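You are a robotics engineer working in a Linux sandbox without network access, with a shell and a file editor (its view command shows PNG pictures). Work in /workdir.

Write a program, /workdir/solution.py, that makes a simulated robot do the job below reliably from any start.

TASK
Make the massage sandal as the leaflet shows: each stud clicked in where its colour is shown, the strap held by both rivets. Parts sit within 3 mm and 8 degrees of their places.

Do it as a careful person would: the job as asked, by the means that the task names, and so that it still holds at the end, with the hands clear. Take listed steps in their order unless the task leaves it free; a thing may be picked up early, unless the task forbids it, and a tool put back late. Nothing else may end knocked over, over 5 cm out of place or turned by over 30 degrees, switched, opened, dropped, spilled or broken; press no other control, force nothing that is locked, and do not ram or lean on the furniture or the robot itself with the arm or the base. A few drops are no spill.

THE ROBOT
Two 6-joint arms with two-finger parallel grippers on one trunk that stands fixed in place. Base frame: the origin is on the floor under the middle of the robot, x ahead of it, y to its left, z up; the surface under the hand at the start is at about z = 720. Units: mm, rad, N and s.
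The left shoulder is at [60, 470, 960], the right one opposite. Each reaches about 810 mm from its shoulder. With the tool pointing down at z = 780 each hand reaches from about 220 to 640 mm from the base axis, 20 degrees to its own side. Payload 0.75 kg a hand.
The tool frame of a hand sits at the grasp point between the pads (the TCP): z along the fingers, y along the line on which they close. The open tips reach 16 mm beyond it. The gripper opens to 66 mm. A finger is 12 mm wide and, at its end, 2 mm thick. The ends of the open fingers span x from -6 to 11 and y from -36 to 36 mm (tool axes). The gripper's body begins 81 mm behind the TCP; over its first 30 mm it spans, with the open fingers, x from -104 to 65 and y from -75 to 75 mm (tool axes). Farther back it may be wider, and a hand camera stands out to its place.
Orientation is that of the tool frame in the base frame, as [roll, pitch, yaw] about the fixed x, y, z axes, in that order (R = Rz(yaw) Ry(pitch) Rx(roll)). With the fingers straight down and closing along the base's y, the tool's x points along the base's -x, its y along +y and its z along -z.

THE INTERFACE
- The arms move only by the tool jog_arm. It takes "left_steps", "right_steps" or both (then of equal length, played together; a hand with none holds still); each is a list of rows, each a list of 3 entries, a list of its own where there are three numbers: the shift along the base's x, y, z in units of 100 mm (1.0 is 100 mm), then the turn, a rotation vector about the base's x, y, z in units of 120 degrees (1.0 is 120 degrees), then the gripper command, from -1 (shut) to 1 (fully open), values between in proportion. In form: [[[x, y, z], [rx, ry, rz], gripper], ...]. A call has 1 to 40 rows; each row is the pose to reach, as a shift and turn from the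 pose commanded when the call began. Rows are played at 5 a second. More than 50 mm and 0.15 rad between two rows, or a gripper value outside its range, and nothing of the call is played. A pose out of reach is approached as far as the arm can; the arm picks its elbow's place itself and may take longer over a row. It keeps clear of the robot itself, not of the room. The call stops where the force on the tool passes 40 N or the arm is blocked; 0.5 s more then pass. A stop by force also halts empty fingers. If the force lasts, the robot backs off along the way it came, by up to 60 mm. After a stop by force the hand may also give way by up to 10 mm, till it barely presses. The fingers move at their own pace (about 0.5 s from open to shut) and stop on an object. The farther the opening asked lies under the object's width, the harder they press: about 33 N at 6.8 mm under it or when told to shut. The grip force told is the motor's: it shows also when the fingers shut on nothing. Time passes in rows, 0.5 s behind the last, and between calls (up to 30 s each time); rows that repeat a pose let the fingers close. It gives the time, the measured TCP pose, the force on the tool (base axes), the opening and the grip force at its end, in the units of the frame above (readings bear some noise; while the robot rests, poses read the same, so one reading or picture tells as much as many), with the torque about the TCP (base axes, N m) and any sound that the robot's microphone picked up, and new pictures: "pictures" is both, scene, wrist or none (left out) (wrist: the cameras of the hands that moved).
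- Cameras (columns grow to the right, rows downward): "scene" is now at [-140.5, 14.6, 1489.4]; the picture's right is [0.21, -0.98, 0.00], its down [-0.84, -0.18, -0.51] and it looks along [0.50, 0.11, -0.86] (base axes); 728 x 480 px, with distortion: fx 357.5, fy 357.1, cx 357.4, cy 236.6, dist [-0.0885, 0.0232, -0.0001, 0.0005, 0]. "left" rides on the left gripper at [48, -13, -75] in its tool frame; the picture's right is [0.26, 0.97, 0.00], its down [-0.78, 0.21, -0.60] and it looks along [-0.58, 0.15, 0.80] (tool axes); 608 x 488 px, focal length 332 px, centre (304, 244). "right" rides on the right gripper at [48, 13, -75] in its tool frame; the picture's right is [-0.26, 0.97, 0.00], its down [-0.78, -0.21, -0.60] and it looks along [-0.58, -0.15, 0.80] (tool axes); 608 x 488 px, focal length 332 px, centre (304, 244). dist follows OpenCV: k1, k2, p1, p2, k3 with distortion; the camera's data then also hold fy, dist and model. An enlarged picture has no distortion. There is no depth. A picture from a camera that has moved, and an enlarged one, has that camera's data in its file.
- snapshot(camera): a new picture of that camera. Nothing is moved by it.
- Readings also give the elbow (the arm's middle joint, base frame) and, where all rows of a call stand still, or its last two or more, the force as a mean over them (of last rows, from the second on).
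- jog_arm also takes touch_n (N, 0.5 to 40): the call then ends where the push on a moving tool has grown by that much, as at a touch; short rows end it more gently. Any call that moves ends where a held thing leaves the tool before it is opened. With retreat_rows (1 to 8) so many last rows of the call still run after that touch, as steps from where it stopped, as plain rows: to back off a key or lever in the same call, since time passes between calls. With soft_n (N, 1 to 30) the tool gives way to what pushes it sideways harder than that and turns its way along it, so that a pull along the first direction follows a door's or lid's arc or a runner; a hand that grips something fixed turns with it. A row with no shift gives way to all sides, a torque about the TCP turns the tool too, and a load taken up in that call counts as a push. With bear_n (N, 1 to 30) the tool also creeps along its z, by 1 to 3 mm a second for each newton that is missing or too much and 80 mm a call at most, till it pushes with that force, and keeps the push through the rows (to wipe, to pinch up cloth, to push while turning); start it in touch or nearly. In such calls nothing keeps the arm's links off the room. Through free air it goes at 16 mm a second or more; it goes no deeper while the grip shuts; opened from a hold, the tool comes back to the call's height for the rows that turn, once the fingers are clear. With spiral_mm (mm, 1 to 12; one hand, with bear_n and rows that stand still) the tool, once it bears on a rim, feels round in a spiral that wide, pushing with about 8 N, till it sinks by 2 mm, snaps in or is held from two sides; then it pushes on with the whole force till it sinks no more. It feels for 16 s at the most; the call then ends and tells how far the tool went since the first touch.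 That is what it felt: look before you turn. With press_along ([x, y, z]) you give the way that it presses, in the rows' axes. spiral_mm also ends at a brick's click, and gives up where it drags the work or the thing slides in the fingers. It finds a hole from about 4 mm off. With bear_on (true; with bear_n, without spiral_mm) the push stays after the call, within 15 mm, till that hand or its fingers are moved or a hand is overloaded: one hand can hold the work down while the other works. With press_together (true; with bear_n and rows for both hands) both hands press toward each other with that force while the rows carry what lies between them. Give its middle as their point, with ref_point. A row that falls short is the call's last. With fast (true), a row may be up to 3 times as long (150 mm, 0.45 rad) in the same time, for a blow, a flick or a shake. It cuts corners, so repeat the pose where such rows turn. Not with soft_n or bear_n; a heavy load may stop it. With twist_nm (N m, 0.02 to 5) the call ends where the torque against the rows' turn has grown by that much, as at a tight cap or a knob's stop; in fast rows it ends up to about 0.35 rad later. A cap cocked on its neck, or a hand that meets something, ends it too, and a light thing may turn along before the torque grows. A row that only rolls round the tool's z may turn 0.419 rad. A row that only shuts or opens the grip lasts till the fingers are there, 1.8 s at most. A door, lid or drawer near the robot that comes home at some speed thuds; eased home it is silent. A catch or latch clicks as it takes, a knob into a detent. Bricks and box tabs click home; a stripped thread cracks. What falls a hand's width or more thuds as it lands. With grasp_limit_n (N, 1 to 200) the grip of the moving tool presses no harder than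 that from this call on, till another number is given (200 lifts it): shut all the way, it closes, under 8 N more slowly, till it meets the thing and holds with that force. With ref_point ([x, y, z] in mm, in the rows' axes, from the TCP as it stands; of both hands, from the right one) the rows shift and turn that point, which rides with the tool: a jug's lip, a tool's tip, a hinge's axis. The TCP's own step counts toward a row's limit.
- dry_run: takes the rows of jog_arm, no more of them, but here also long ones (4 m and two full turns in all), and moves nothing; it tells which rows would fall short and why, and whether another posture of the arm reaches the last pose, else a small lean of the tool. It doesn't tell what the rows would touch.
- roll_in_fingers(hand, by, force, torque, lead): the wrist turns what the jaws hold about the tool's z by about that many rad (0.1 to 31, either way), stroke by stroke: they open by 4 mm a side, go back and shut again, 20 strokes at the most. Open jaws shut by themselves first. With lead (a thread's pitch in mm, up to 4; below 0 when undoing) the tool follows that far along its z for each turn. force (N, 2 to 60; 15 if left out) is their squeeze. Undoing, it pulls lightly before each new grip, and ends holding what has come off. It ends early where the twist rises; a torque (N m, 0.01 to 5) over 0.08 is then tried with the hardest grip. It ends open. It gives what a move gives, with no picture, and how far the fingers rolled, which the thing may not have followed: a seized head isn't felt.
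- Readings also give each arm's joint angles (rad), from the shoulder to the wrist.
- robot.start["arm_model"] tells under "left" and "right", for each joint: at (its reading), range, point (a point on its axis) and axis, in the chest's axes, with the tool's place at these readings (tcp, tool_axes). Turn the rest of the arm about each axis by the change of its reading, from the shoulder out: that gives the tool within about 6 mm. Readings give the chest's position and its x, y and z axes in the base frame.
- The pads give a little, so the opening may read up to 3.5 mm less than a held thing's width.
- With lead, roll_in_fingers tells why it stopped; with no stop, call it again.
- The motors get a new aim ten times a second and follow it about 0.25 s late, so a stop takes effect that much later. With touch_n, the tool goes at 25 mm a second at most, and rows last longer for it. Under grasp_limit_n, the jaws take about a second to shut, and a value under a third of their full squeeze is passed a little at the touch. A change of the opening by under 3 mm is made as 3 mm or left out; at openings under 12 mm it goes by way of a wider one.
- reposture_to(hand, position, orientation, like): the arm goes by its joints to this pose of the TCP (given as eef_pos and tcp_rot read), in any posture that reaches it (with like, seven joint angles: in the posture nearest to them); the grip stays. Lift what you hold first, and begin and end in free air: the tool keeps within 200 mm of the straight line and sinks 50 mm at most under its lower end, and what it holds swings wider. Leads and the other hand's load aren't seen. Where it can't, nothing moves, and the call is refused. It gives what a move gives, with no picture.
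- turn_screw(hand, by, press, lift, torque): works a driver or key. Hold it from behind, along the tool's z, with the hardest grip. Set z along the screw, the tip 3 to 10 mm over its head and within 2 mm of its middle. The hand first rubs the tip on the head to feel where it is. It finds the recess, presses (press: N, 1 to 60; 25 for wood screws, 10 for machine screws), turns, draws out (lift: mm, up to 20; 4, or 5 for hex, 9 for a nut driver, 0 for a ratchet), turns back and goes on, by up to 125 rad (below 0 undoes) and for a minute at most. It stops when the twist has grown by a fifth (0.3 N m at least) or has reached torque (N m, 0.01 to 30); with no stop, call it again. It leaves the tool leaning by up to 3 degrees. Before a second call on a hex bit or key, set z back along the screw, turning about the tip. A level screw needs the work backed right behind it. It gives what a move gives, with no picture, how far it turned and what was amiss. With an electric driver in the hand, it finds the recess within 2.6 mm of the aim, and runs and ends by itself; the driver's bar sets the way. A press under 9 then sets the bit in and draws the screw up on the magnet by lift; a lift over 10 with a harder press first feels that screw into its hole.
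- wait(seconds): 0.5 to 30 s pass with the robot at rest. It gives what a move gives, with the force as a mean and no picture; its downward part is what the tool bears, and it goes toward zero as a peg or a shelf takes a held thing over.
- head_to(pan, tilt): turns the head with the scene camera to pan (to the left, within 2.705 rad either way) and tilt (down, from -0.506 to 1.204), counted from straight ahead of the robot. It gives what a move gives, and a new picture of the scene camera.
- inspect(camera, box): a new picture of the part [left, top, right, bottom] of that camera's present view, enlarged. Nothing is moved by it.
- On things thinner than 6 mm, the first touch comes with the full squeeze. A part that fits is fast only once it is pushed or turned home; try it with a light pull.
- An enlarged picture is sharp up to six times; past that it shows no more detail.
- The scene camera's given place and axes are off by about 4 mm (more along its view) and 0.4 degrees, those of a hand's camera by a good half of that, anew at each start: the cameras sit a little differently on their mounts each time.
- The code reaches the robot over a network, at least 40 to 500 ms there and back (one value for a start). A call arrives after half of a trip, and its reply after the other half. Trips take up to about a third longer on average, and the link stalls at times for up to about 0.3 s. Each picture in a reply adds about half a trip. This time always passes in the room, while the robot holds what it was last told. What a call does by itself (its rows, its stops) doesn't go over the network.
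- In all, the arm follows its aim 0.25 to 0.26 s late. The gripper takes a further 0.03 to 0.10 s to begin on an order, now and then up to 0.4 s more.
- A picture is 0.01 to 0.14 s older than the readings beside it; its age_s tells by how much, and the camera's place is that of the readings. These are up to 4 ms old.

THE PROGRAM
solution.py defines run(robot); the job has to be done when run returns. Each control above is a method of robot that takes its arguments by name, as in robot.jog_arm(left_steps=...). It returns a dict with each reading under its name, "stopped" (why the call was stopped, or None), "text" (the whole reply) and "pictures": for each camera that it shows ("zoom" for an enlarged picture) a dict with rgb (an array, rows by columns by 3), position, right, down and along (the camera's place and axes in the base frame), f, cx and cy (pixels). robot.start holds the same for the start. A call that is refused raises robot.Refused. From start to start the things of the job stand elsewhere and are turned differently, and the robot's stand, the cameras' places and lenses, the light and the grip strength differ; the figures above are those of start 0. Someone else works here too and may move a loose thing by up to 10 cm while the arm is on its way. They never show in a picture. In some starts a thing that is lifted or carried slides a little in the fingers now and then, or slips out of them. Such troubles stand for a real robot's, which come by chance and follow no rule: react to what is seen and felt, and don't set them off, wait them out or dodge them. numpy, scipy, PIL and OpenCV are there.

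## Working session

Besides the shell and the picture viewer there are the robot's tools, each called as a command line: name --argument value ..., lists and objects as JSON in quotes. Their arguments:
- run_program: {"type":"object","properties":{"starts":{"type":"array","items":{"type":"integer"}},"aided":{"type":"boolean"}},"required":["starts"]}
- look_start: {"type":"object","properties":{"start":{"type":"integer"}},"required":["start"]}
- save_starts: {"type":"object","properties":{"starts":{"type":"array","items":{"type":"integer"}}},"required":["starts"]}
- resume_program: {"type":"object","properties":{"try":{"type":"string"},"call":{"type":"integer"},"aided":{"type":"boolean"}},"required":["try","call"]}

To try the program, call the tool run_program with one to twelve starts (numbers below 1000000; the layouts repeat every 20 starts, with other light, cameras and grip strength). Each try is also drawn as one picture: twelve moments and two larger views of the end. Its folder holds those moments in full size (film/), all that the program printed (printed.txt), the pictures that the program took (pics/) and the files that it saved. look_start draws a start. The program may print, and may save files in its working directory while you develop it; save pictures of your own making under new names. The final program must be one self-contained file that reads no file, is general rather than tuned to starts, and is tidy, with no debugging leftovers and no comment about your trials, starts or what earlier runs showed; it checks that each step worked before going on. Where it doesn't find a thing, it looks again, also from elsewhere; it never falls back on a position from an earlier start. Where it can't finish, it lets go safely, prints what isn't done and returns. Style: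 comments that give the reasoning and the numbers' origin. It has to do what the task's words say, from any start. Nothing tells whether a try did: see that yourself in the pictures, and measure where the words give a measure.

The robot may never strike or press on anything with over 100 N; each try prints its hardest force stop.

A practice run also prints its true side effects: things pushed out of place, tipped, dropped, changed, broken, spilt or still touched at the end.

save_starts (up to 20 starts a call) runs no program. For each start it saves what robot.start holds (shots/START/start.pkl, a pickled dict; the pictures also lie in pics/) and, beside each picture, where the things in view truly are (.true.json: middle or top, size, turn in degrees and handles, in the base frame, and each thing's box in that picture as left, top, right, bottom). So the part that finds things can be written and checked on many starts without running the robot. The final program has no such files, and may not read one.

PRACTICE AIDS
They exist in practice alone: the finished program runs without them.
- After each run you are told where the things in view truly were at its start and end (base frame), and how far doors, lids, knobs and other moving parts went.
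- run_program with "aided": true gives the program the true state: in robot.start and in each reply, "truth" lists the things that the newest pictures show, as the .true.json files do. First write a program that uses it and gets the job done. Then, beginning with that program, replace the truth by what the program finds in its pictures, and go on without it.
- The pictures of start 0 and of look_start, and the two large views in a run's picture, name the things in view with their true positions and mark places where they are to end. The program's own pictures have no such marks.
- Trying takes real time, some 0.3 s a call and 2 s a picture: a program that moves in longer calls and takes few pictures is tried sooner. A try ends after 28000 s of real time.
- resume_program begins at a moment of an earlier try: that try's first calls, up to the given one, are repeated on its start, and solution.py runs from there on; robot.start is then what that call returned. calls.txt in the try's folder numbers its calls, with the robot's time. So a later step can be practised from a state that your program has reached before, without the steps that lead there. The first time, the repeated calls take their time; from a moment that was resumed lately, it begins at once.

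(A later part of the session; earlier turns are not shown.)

```bash
cd /workdir; ls; wc -l src/*; cat mk.sh; cat exp/full.py; ls runs | tail -5
```

```text
__pycache__
dev.py
ed.py
exp
lay.py
lib.py
m.py
mk.sh
mont.py
pics
rs.sh
runs
shots
solution.py
src
src_old
start0
t_b1.py
t_b2.py
t_cl.py
t_fing.py
t_id.py
t_id2.py
t_id3.py
t_kp.py
t_out.py
t_plan.py
t_plan2.py
t_plan3.py
t_plan4.py
t_pnp.py
t_prof.py
t_s1.py
t_s10.py
t_s11.py
t_s2.py
t_s3.py
t_s4.py
t_s5.py
t_s6.py
t_s7.py
t_s8.py
t_s9.py
t_strap.py
t_w2.py
t_world.py
v
    85 src/a_geom.py
   108 src/a_kit.py
   496 src/b_vision.py
   316 src/c_arm.py
   328 src/d_world.py
   361 src/e_plan.py
   407 src/f_skills.py
   171 src/g_main.py
    60 src/z_dev.py
  2332 total
#!/bin/bash
# usage: mk.sh extra.py ...   (dev build)
cd /workdir; cat $(ls src/[a-m]_*.py) src/z_dev.py "$@" > solution.py; python3 -m py_compile solution.py
STEPS = 50
019_start37
019_start39
020_start1
021_start1
022_start1
```

```bash
cd /workdir; cat src/a_geom.py src/a_kit.py src/c_arm.py
```

```text
"""Assembles the massage sandal of the leaflet: ten studs, the strap, two rivets."""
import collections
import functools
import itertools

import cv2
import numpy as np
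from scipy.spatial.transform import Rotation

# ---------------------------------------------------------------- geometry
UP = np.array([0.0, 0.0, 1.0])
DOWN = np.diag([-1.0, 1.0, -1.0])


def norm(v):
    return np.linalg.norm(v, axis=-1)


def unit(v):
    return np.asarray(v, float) / norm(v)


def wrap(angle):
    return (angle + np.pi) % (2 * np.pi) - np.pi


def turn(vector):
    return cv2.Rodrigues(np.asarray(vector, float))[0]


def turn_vector(matrix):
    return Rotation.from_matrix(matrix).as_rotvec()


def turn_onto(a, b):
    """The shortest turn that takes direction a to direction b."""
    axis = np.cross(a, b)
    return turn(axis * np.arctan2(norm(axis), a @ b) / (norm(axis) + 1e-12))


def rz(a):
    c, s = np.cos(a), np.sin(a)
    return np.array([[c, -s, 0], [s, c, 0], [0, 0, 1]])


def ry(a):
    c, s = np.cos(a), np.sin(a)
    return np.array([[c, 0, s], [0, 1, 0], [-s, 0, c]])


def heading(azimuth):
    return np.array([np.cos(azimuth), np.sin(azimuth), 0.0])


def azimuth_of(v):
    return np.arctan2(v[1], v[0])


def angle_between(a, b):
    return np.arctan2(norm(np.cross(a, b)), a @ b)


def axes_along(axis):
    """Some axes whose z is this axis."""
    first = unit(np.cross(axis, np.eye(3)[np.argmin(np.abs(axis))]))
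    return np.c_[first, np.cross(axis, first), axis]


def lean(azimuth, tilt):
    """Tool axes with level jaws: pointing down, tilted toward the azimuth.

    A tilt above 0 lowers the hand camera's side, one below 0 raises it."""
    return rz(azimuth) @ ry(-tilt) @ DOWN


def box(xs, ys, zs):
    return np.array(list(itertools.product(xs, ys, zs)), float)


CIRCLE = np.array([heading(a) for a in np.linspace(0, 2 * np.pi, 36, endpoint=False)])


class Failed(Exception):
    """A step did not work; the caller looks again and tries anew."""



# ---------------------------------------------------------------- the kit (mm)
# Sole frame: u from heel to toe, v to the left, origin in the middle of its top.
# Places and sizes are measured in enlarged pictures of the parts; the colours are
# those of step 2 of the leaflet.
STUD_HOLES = [((-112, 2), 'red'), ((-80, 20), 'yellow'), ((-80, -17), 'blue'),
              ((-45, 18), 'red'), ((-43, -19), 'yellow'), ((-4, -1), 'blue'),
              ((35, 0), 'yellow'), ((81, 26), 'red'), ((79, -16), 'yellow'), ((112, 8), 'blue')]
RIVET_HOLES = [((-6, 39), 'brass'), ((-6, -39), 'brass')]
PEG_HOLES = [((18, 39), None), ((52, 39), None), ((18, -39), None), ((52, -39), None)]
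HOLES = np.array([(u, v, 0.0) for (u, v), _ in STUD_HOLES + RIVET_HOLES + PEG_HOLES])
KINDS = [kind for _, kind in STUD_HOLES + RIVET_HOLES + PEG_HOLES]
HOLE_RADII = np.array([3.0 if kind else 3.5 for kind in KINDS])
PIN = 2.78      # radius of a stem
STUDS, RIVETS, PEGS = range(10), range(10, 12), range(12, 16)
SOLE_WIDTHS = [(-139, -3, 7), (-131, -21, 25), (-121, -31, 34), (-105, -37, 40), (-70, -40, 41),
               (-35, -43, 43), (-10, -47, 46), (15, -50, 51), (40, -52, 54), (60, -50, 56),
               (80, -47, 55), (100, -39, 51), (116, -27, 44), (127, -15, 36), (135, 3, 20)]
SOLE_EDGE = np.array([(u, right, 0.0) for u, right, _ in SOLE_WIDTHS]
                     + [(u, left, 0.0) for u, _, left in SOLE_WIDTHS[::-1]])
TABLE, BOARD, RACK, SOLE = 720.0, 730.0, 745.0, 754.0     # heights of the tops
# Board frame: x away from the robot, y to its left, origin in the middle at z = 0.
BOARD_HALF = np.array([140.0, 320.0])
RACKS = [box((-58, 78), (y - 43, y + 43), (BOARD, RACK)) for y in (-235, 235)]
RACK_HOLES = box((-40, 10, 60), (-260, -210, 210, 260), (RACK,))
# The back of the bench is full of other things: their x and y ranges and their height.
CLUTTER = [((125, 500), (-1200, -450), 25), ((155, 500), (-1200, -325), 100),
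           ((200, 500), (355, 1200), 100), ((290, 500), (-1200, 1200), 100)]

# How each colour stands out from wood and grey, as weights on log R, log G and log B.
TINTS = {'red': (1.0, -1.4, 0.4), 'yellow': (-0.9, 2.0, -1.1), 'brass': (-0.9, 2.0, -1.1),
         'blue': (-0.6, 0.0, 0.6), 'dark': (-0.5, -0.3, 0.0)}


class Piece:
    """A convex piece of a thing, or the rim of a hole in it, as points in its frame."""

    def __init__(self, points, colour, solid=True):
        self.points, self.colour, self.solid = points, colour, solid

    def at(self, position, axes):
        return position + self.points @ axes.T


class Shape:
    """A stud or rivet. The origin is the middle of the head's underside; z runs along the stem."""

    wall = 8.0      # the head is a cylinder this high under an elliptic dome

    def __init__(self, colour, radius, dome, stem):
        self.radius, self.height, self.stem = radius, self.wall + dome, stem
        head = [(0, radius - 0.5), (-0.5, radius)] + [
            (-self.wall - dome * np.sin(t), radius * np.cos(t)) for t in np.linspace(0, 1.55, 9)]
        pin = [(0, PIN), (stem - 1.5, PIN), (stem, PIN - 1)]
        self.pieces = [Piece(np.concatenate([CIRCLE * r + UP * z for z, r in rings]), colour)
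                       for rings in (head, pin)]
        # The surface as rings of points about 1 mm apart, with their normals and areas.
        corners = np.array(head[::-1] + pin + [(stem, 0)])
        rings = np.array([np.r_[a + (b - a) * share, (b - a) / count] for a, b in zip(corners, corners[1:])
                          for count in [int(norm(b - a)) + 1] for share in (np.arange(count) + 0.5) / count])
        self.skin = np.concatenate([CIRCLE * r + UP * z for z, r, _, _ in rings])
        self.normals = np.concatenate([(CIRCLE * dz - UP * dr) / np.hypot(dz, dr) for _, _, dz, dr in rings])
        self.areas = np.repeat(rings[:, 1] * norm(rings[:, 2:]), len(CIRCLE))
        self.on_pin = self.skin[:, 2] > 0

    def at(self, centre, axis):
        axes = axes_along(axis)
        return [piece.at(centre, axes) for piece in self.pieces]

    def rest_height(self, axis):
        """How high the origin is over a level surface that the stud rests on."""
        return -min(points[:, 2].min() for points in self.at(np.zeros(3), axis))


SHAPES = {kind: Shape(kind, *sizes) for kind, sizes in [
    ('red', (10, 5, 9)), ('yellow', (8, 4, 9)), ('blue', (6.5, 3.25, 9)), ('brass', (6.25, 1.45, 13.2))]}

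# Strap frame: the sole's, when the strap sits in its place. It is an arch on two flat
# feet. Each foot has two pegs below and ends toward the heel in a lug with a hole.
FOOT, PEG = 3.0, 7.0        # thickness of a foot, length of a peg
BAND = (10.0, 59.0)         # u of the arch's edges
SLOPE = 0.2                 # its top falls toward the toe by this much a mm


def arch(u, angles, depth=0.0):
    """Points across the arch, at this depth under its stitches."""
    side, rise = np.sign(np.cos(angles)) * np.abs(np.cos(angles)) ** 0.8, np.abs(np.sin(angles)) ** 0.8
    return np.c_[np.full(len(angles), u), (45.45 - depth) * side, FOOT + 0.7 + (57.2 - SLOPE * u - depth) * rise]


def strap_pieces():
    edges = np.array([arch(u, np.linspace(0, np.pi, 17), depth) for u in BAND for depth in (0.5, 3.5)])
    band = [edges[:, k:k + 2].reshape(-1, 3) for k in range(16)]
    feet = [np.concatenate([middle + CIRCLE[::3] * 6 for middle in box(us, (v,), (0, FOOT))])
            for v in (39, -39) for us in ((-8.7, 4), (4, 53))]
    pegs = [HOLES[k] + np.r_[CIRCLE[::3] * 3, CIRCLE[::3] * 2.6 - UP * PEG] for k in PEGS]
    return [Piece(points, 'dark') for points in band + feet + pegs]


STRAP = strap_pieces()
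STRAP_MIDDLE = np.array([30.0, 0.0, 25.0])
# Each of its two seams has 40 stitches; a stitch spans 0.8 of one of the arch's 44 sections.
STITCHES = np.array([sum(arch(u, (np.arange(2, 42) + end) * np.pi / 44) for end in (0.1, 0.9)) / 2 for u in (13.5, 55.4)])


def pieces_of(kind):
    return [] if kind is None else STRAP if kind == 'strap' else SHAPES[kind].pieces


# ---------------------------------------------------------------- the arm
# Link lengths and joint ranges are those of robot.start['arm_model']. The left arm
# mirrors the right one. Joints: waist, shoulder, elbow, forearm roll, wrist, hand roll.
UPPER_ARM, FOREARM, HAND, CRANK = 305.9, 300.0, 199.8, 0.1974
# The ranges less a margin for sag. The wrist stays bent one way, because near
# straight the two rolls line up and the arm cannot follow a pose.
LOWEST = np.array([-2.9, -1.7, 0.55, -2.85, 0.38, -2.9])
HIGHEST = np.array([2.9, 1.17, 3.0, 2.85, 2.1, 2.9])
# A joint follows only once its aim leads it by about this much (rad), and it yields
# to a load with this stiffness (N m per rad). Both show in the arm's readings.
FRICTION_BAND = np.array([0.0013, 0.016, 0.0042, 0.0012, 0.0015, 0.0015])
STIFFNESS = np.array([500.0, 130.0, 1600.0, 55.0, 100.0, 20.0])
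TIP = np.array([2.8, 0.0, 16.0])        # middle of the fingers' ends in the tool frame
TIP_HALF = 4.6                          # half of their width there
FULL_OPENING = 66.0
STILL = (np.zeros(3), np.zeros(3))      # a row that holds the pose


def finger_section(z):
    """A finger is a wedge: its least x, greatest x and thickness at this z of the tool frame."""
    share = min((16 - z) / 61, 1.15)
    return -1.8 - 22.2 * share, 7.4 + 19.6 * share, 2 + 26 * share


def finger_hull(side, opening):
    return np.concatenate([box((low, high), side * (opening / 2 + np.array([0, thick])), (z,))
                           for z in (16, -45) for low, high, thick in [finger_section(z)]])


class Link:
    """The robot and its newest reply."""

    def __init__(self, robot):
        self.robot, self.last, self.clicks = robot, dict(robot.start), 0

    def call(self, control, **arguments):
        CALLS[0] += 1  #DEV
        try:
            reply = getattr(self.robot, control)(**arguments)
        except self.robot.Refused as refusal:
            raise Failed('%s was refused: %s' % (control, refusal)) from None
        # A picture of an earlier moment must not pass for a new one.
        self.last = {**self.last, 'pictures': {}, 'stopped': None, **reply}
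        self.clicks += any('heard' in line and 'snap' in line for line in reply['text'].splitlines())
        if 'heard' in reply['text']: log('    HEARD', [l for l in reply['text'].splitlines() if 'heard' in l])  #DEV
        return reply


class Arm:
    """One arm: its kinematics, its camera, and moves that allow for joint friction.

    The readings are off by millimetres and degrees. Whenever the hand camera sees a
    thing of known pose, offset and twist are set so that poses agree with that thing."""

    def __init__(self, link, name):
        self.link, self.name = link, name
        self.side = 1 if name == 'left' else -1
        self.shoulder = np.array(link.last['arm_model'][name]['point'][1]) + link.last['chest position']
        self.opening = FULL_OPENING
        self.lead = np.zeros(6)         # where in its friction band each joint is
        self.mount = np.zeros(3)        # how far the camera sits off its given place
        self.offset, self.twist, self.offsets = np.zeros(3), np.eye(3), [np.zeros(3)]
        self.lens = None                # a view in the tool frame, to aim enlarged pictures by
        self.kind = self.load = self.width = None       # what it holds, its pose in the tool frame
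        self.parked = False

    # -------------------------------------------------------- kinematics
    def read(self, what):
        return self.link.last[self.name + '_' + what]

    def reading(self):
        return np.array(self.read('eef_pos')), Rotation.from_euler('xyz', self.read('tcp_rot')).as_matrix()

    def pose(self):
        position, axes = self.reading()
        return position - self.offset, self.twist @ axes

    def forward(self, q):
        waist = rz(-self.side * q[0])
        forearm = waist @ ry(q[1] + q[2])
        axes = forearm @ rz(-self.side * q[3]) @ ry(q[4]) @ rz(-self.side * q[5])
        return (self.shoulder + UPPER_ARM * (waist @ ry(q[1] + CRANK))[:, 2]
                + FOREARM * forearm[:, 2] + HAND * axes[:, 2]), axes

    def inverse(self, position, axes):
        wrist = position - HAND * axes[:, 2] - self.shoulder
        cosine = (wrist @ wrist - UPPER_ARM ** 2 - FOREARM ** 2) / (2 * UPPER_ARM * FOREARM)
        bend, azimuth = np.arccos(min(max(cosine, -1), 1)), azimuth_of(wrist)
        upper = (np.arctan2(np.hypot(*wrist[:2]), wrist[2])
                 - np.arctan2(FOREARM * np.sin(bend), UPPER_ARM + FOREARM * np.cos(bend)))
        m = (rz(azimuth) @ ry(upper + bend)).T @ axes
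        return np.array([-self.side * azimuth, upper - CRANK, bend + CRANK,
                         -self.side * np.arctan2(m[1, 2], m[0, 2]), np.arctan2(np.hypot(*m[:2, 2]), m[2, 2]),
                         -self.side * np.arctan2(m[2, 1], -m[2, 0])])

    def joints(self):
        return self.inverse(*self.reading())

    def joints_for(self, position, axes):
        return self.inverse(position + self.offset, self.twist.T @ axes)

    def slack(self, position, axes):
        """How far (rad) the joints stay inside their ranges at this pose."""
        q = self.joints_for(position, axes)
        return min((q - LOWEST).min(), (HIGHEST - q).min())

    def correct(self, seen, true, rotation=np.eye(3)):
        """Makes a point that was seen at one place be at the other, and turns the tool's pose."""
        position = self.pose()[0]
        offset = self.offset + position + rotation @ (seen - position) - true
        if norm(offset - np.median(self.offsets, 0)) > 32:
            raise Failed('it is not where it was')
        self.offset, self.twist = offset, rotation @ self.twist

    def forget_correction(self):
        """A correction holds for one posture. Its usual part, the scene camera's error, stays."""
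        if norm(self.offset - np.median(self.offsets, 0)) > 0:
            self.offsets.append(self.offset)
        self.offset, self.twist = np.median(self.offsets, 0), np.eye(3)

    # -------------------------------------------------------- moves
    def jog(self, rows, pictures='none', **options):
        """Plays rows of (shift, turn) from the pose commanded so far. Returns why it stopped, if so."""
        grip = float(np.clip(2 * self.opening / FULL_OPENING - 1, -1, 1))
        steps = [[(shift / 100).tolist(), (rotation / (2 * np.pi / 3)).tolist(), grip] for shift, rotation in rows]
        self.parked = False
        stopped = self.link.call('jog_arm', pictures=pictures, **{self.name + '_steps': steps}, **options)['stopped']
        if stopped: log('    STOPPED', stopped[:200])  #DEV
        if self.kind and self.read('grip_width') < self.width * 0.6:
            self.kind = None
            raise Failed('it slipped out of the %s hand' % self.name)
        return stopped

    def play(self, aims, pace=35.0, hold=1, **options):
        """Moves the command along these joint angles, at most pace mm and 0.13 rad a row."""
        poses = [self.forward(aims[0])]
        for a, b in zip(aims, aims[1:]):
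            count = 1
            while True:
                part = [self.forward(a + (b - a) * k / count) for k in range(count + 1)]
                longest = max(max(norm(p[0] - n[0]) / pace, norm(turn_vector(n[1] @ p[1].T)) / 0.13)
                              for p, n in zip(part, part[1:]))
                if longest <= 1:
                    break
                count = max(count + 1, int(count * longest))
            poses += part[1:]
        poses += poses[-1:] * hold
        for k in range(0, len(poses) - 1, 40):
            origin, axes = poses[k]
            stopped = self.jog([(p - origin, turn_vector(a @ axes.T)) for p, a in poses[k + 1:k + 41]],
                               **(options if k + 41 >= len(poses) else dict(options, pictures='none')))
            if stopped:
                return stopped

    def follow(self, path, **options):
        """Goes through these joint angles; a joint that reverses is given its friction band twice."""
        start = self.joints()
        aims, lead, last = [start], self.lead, start
        for q in path:
            moved = np.abs(q - last) > 0.0015
            lead, last = np.where(moved, np.sign(q - last) * FRICTION_BAND, lead), np.where(moved, q, last)
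            aims.append(q + lead - self.lead)
        stopped = self.play(aims, **options)
        went = self.joints() - start
        stuck = np.clip(self.lead + aims[-1] - start - went, -FRICTION_BAND, FRICTION_BAND)
        self.lead = np.where((np.abs(went) > 0.004) | (len(path) > 1), lead, stuck)
        if stopped:
            raise Failed('the %s arm was stopped: %s' % (self.name, stopped[:90]))

    def line(self, position, axes=None, **options):
        """Goes straight to a pose."""
        here, now = self.pose()
        swing = np.zeros(3) if axes is None else turn_vector(axes @ now.T)
        count = int(max(norm(position - here) / 30, norm(swing) / 0.12)) + 1
        path = np.array([self.joints_for(here + (position - here) * k / count, turn(swing * k / count) @ now)
                         for k in range(count + 1)])
        if (np.any(path[1:] < np.minimum(LOWEST - 0.2, path[0] - 0.01)) or np.any(path[1:] > HIGHEST + 0.2)
                or np.abs(np.diff(path, axis=0)).max() > 1):
            log('    cannot', path[0], path[-1])  #DEV
            raise Failed('the %s arm cannot go that way' % self.name)
        self.follow(path[1:], **options)

    def place_of(self, point):
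        """Where a point of the tool frame is."""
        position, axes = self.pose()
        return position + axes @ point

    def bring(self, point, target, axes, tolerance, **options):
        """Brings a point of the tool frame to the target, in as many moves as friction makes needed."""
        self.line(target - axes @ point, axes, **options)
        for _ in range(3):
            miss = target - self.place_of(point)
            log('      miss', miss, self.read('force'))  #DEV
            if norm(miss * (1, 1, 0.6)) < tolerance:
                break
            # Friction alone reads as up to 15 N. More than that is something in the way.
            if self.read('force')[2] > 15 and miss[2] < 0:
                self.jog([(UP * 3, np.zeros(3))] * 2)
                break
            self.line(self.pose()[0] + miss, **options)

    def rise(self, height):
        """Goes straight up; where the joints cannot do that, the shoulder alone lifts the arm."""
        position, axes = self.pose()
        if self.slack(position + UP * height, axes) > -0.15:
            self.line(position + UP * height, pace=20)
        else:
            self.follow([self.joints() - np.eye(6)[1] * height / norm((position - self.shoulder)[:2])], pace=20)

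    def set_opening(self, opening, **options):
        self.opening = opening
        self.jog([STILL] * 2, **options)

    def let_go(self, gap):
        """Opens by this much on each side."""
        self.kind = None
        self.set_opening(min(self.read('grip_width') + 2 + 2 * gap, FULL_OPENING))

    def bear(self, force, seconds):
        """Creeps down till it bears with this force."""
        self.jog([STILL] * int(5 * seconds), bear_n=force, press_along=[0, 0, -1])
        self.lead[1] = FRICTION_BAND[1]

    def press(self, force):
        """Pushes down till it hears a click or reads this force, and lets off again.

        A command that just lies lower would also push outward, nearly as hard, because
        the shoulder is soft and the elbow stiff. So each joint's aim is led by just
        the torque that an upright force needs."""
        start, clicks, top = self.joints(), self.link.clicks, self.pose()[0][2]
        levers = np.array([self.forward(start + d)[0][2] - self.forward(start)[0][2] for d in np.eye(6) * 1e-4]) * 10
        asked = 0.0
        while asked < 2 * force and self.link.clicks == clicks and self.pose()[0][2] > top - 25:
            more = min(7.0, force - self.read('force')[2])
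            if more < 1.5:
                break
            if self.play([start - levers / STIFFNESS * n for n in (asked, asked + more)], pace=3):
                return self.link.clicks > clicks        # the robot has let off by itself
            asked += more
            state(self, 'press %.0f' % asked)  #DEV
        self.play([start - levers / STIFFNESS * n for n in (asked, 0)], pace=8)
        state(self, 'let off')  #DEV
        return self.link.clicks > clicks

    # -------------------------------------------------------- the camera
    def view(self, picture):
        position, axes = self.pose()
        view = View(picture, *self.reading())
        view.origin, view.axes = position + axes @ (view.origin + self.mount), axes @ view.axes
        return view

    def look(self):
        pictures = self.link.last['pictures']
        if self.name not in pictures:
            pictures = self.link.call('snapshot', camera=self.name)['pictures']
        return self.view(pictures[self.name])

    def look_at(self, point, width):
        """An enlarged view that is width mm wide round a point."""
        position, axes = self.pose()
        part = self.lens.zoom_box(axes.T @ (point - position) - self.mount, width)
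        return self.view(self.link.call('inspect', camera=self.name, box=part)['pictures']['zoom'])

    def fingers(self, sides=(-1, 1)):
        position, axes = self.pose()
        return [position + finger_hull(side, self.read('grip_width')) @ axes.T for side in sides]

    def held(self):
        """The pose of what it holds."""
        return self.place_of(self.load[0]), self.pose()[1] @ self.load[1]

    def set_held(self, pose):
        position, axes = self.pose()
        self.load = axes.T @ (pose[0] - position), axes.T @ pose[1]

    def calibrate(self):
        """Finds how the camera sits on its mount from three edges of each open fingertip."""
        view = self.lens = View(self.link.call('snapshot', camera=self.name)['pictures'][self.name], *self.reading())
        y = self.read('grip_width') / 2
        edges = np.array([[(x, s * (y + d), z) for x, d, z in edge] for s in (-1, 1) for edge in (
            ((7.37, 3.76, 15.92), (9.77, 9.16, 3.92)), ((-1.83, 0, 15.92), (7.37, 0, 15.92)),
            ((-1.83, 0, 15.92), (-7.38, 1.65, 0.92)))])
        inside = np.array([(TIP[0], s * (y + 2), 5) for s in (-1, 1) for _ in range(3)])
        light = np.log(cv2.GaussianBlur(view.rgb.mean(2), (0, 0), 0.7) + 25)

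        def lines(shift):
            ends = view.project(edges - shift)
            outward = (ends[:, 1] - ends[:, 0])[:, ::-1] * [1, -1]
            outward *= np.sign((outward * (ends.mean(1) - view.project(inside - shift))).sum(1))[:, None]
            return ends, outward / norm(outward)[:, None]

        shift = np.zeros(3)
        for reach in (22, 12, 6, 3):
            ends, outward = lines(shift)
            along = ends[:, :1] + (ends[:, 1:] - ends[:, :1]) * np.linspace(0.15, 0.9, 10)[:, None]
            steps = np.arange(-reach, reach, 0.25)
            pixels = along[:, :, None] + outward[:, None, None] * steps[:, None]
            rise = np.gradient(view.sample(pixels.reshape(60, -1, 2), light), axis=1)
            rise = cv2.blur(rise, (5, 1)).reshape(6, 10, -1)
            found = along + outward[:, None] * steps[rise.argmax(2)][..., None]
            clear = rise.max(2) > 0.015
            if clear.sum() < 30:
                return False

            def residuals(x):
                ends, outward = lines(x)
                return ((found - ends[:, :1]) * outward[:, None]).sum(2)[clear] / 0.4

            shift, r = solve(residuals, shift, np.full(3, 2.5))
        log('calibrate', self.name, shift, (np.abs(r) < 2).sum())  #DEV
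        if (np.abs(r) < 2).sum() < 42:
            return False
        self.mount = shift
        return True
```

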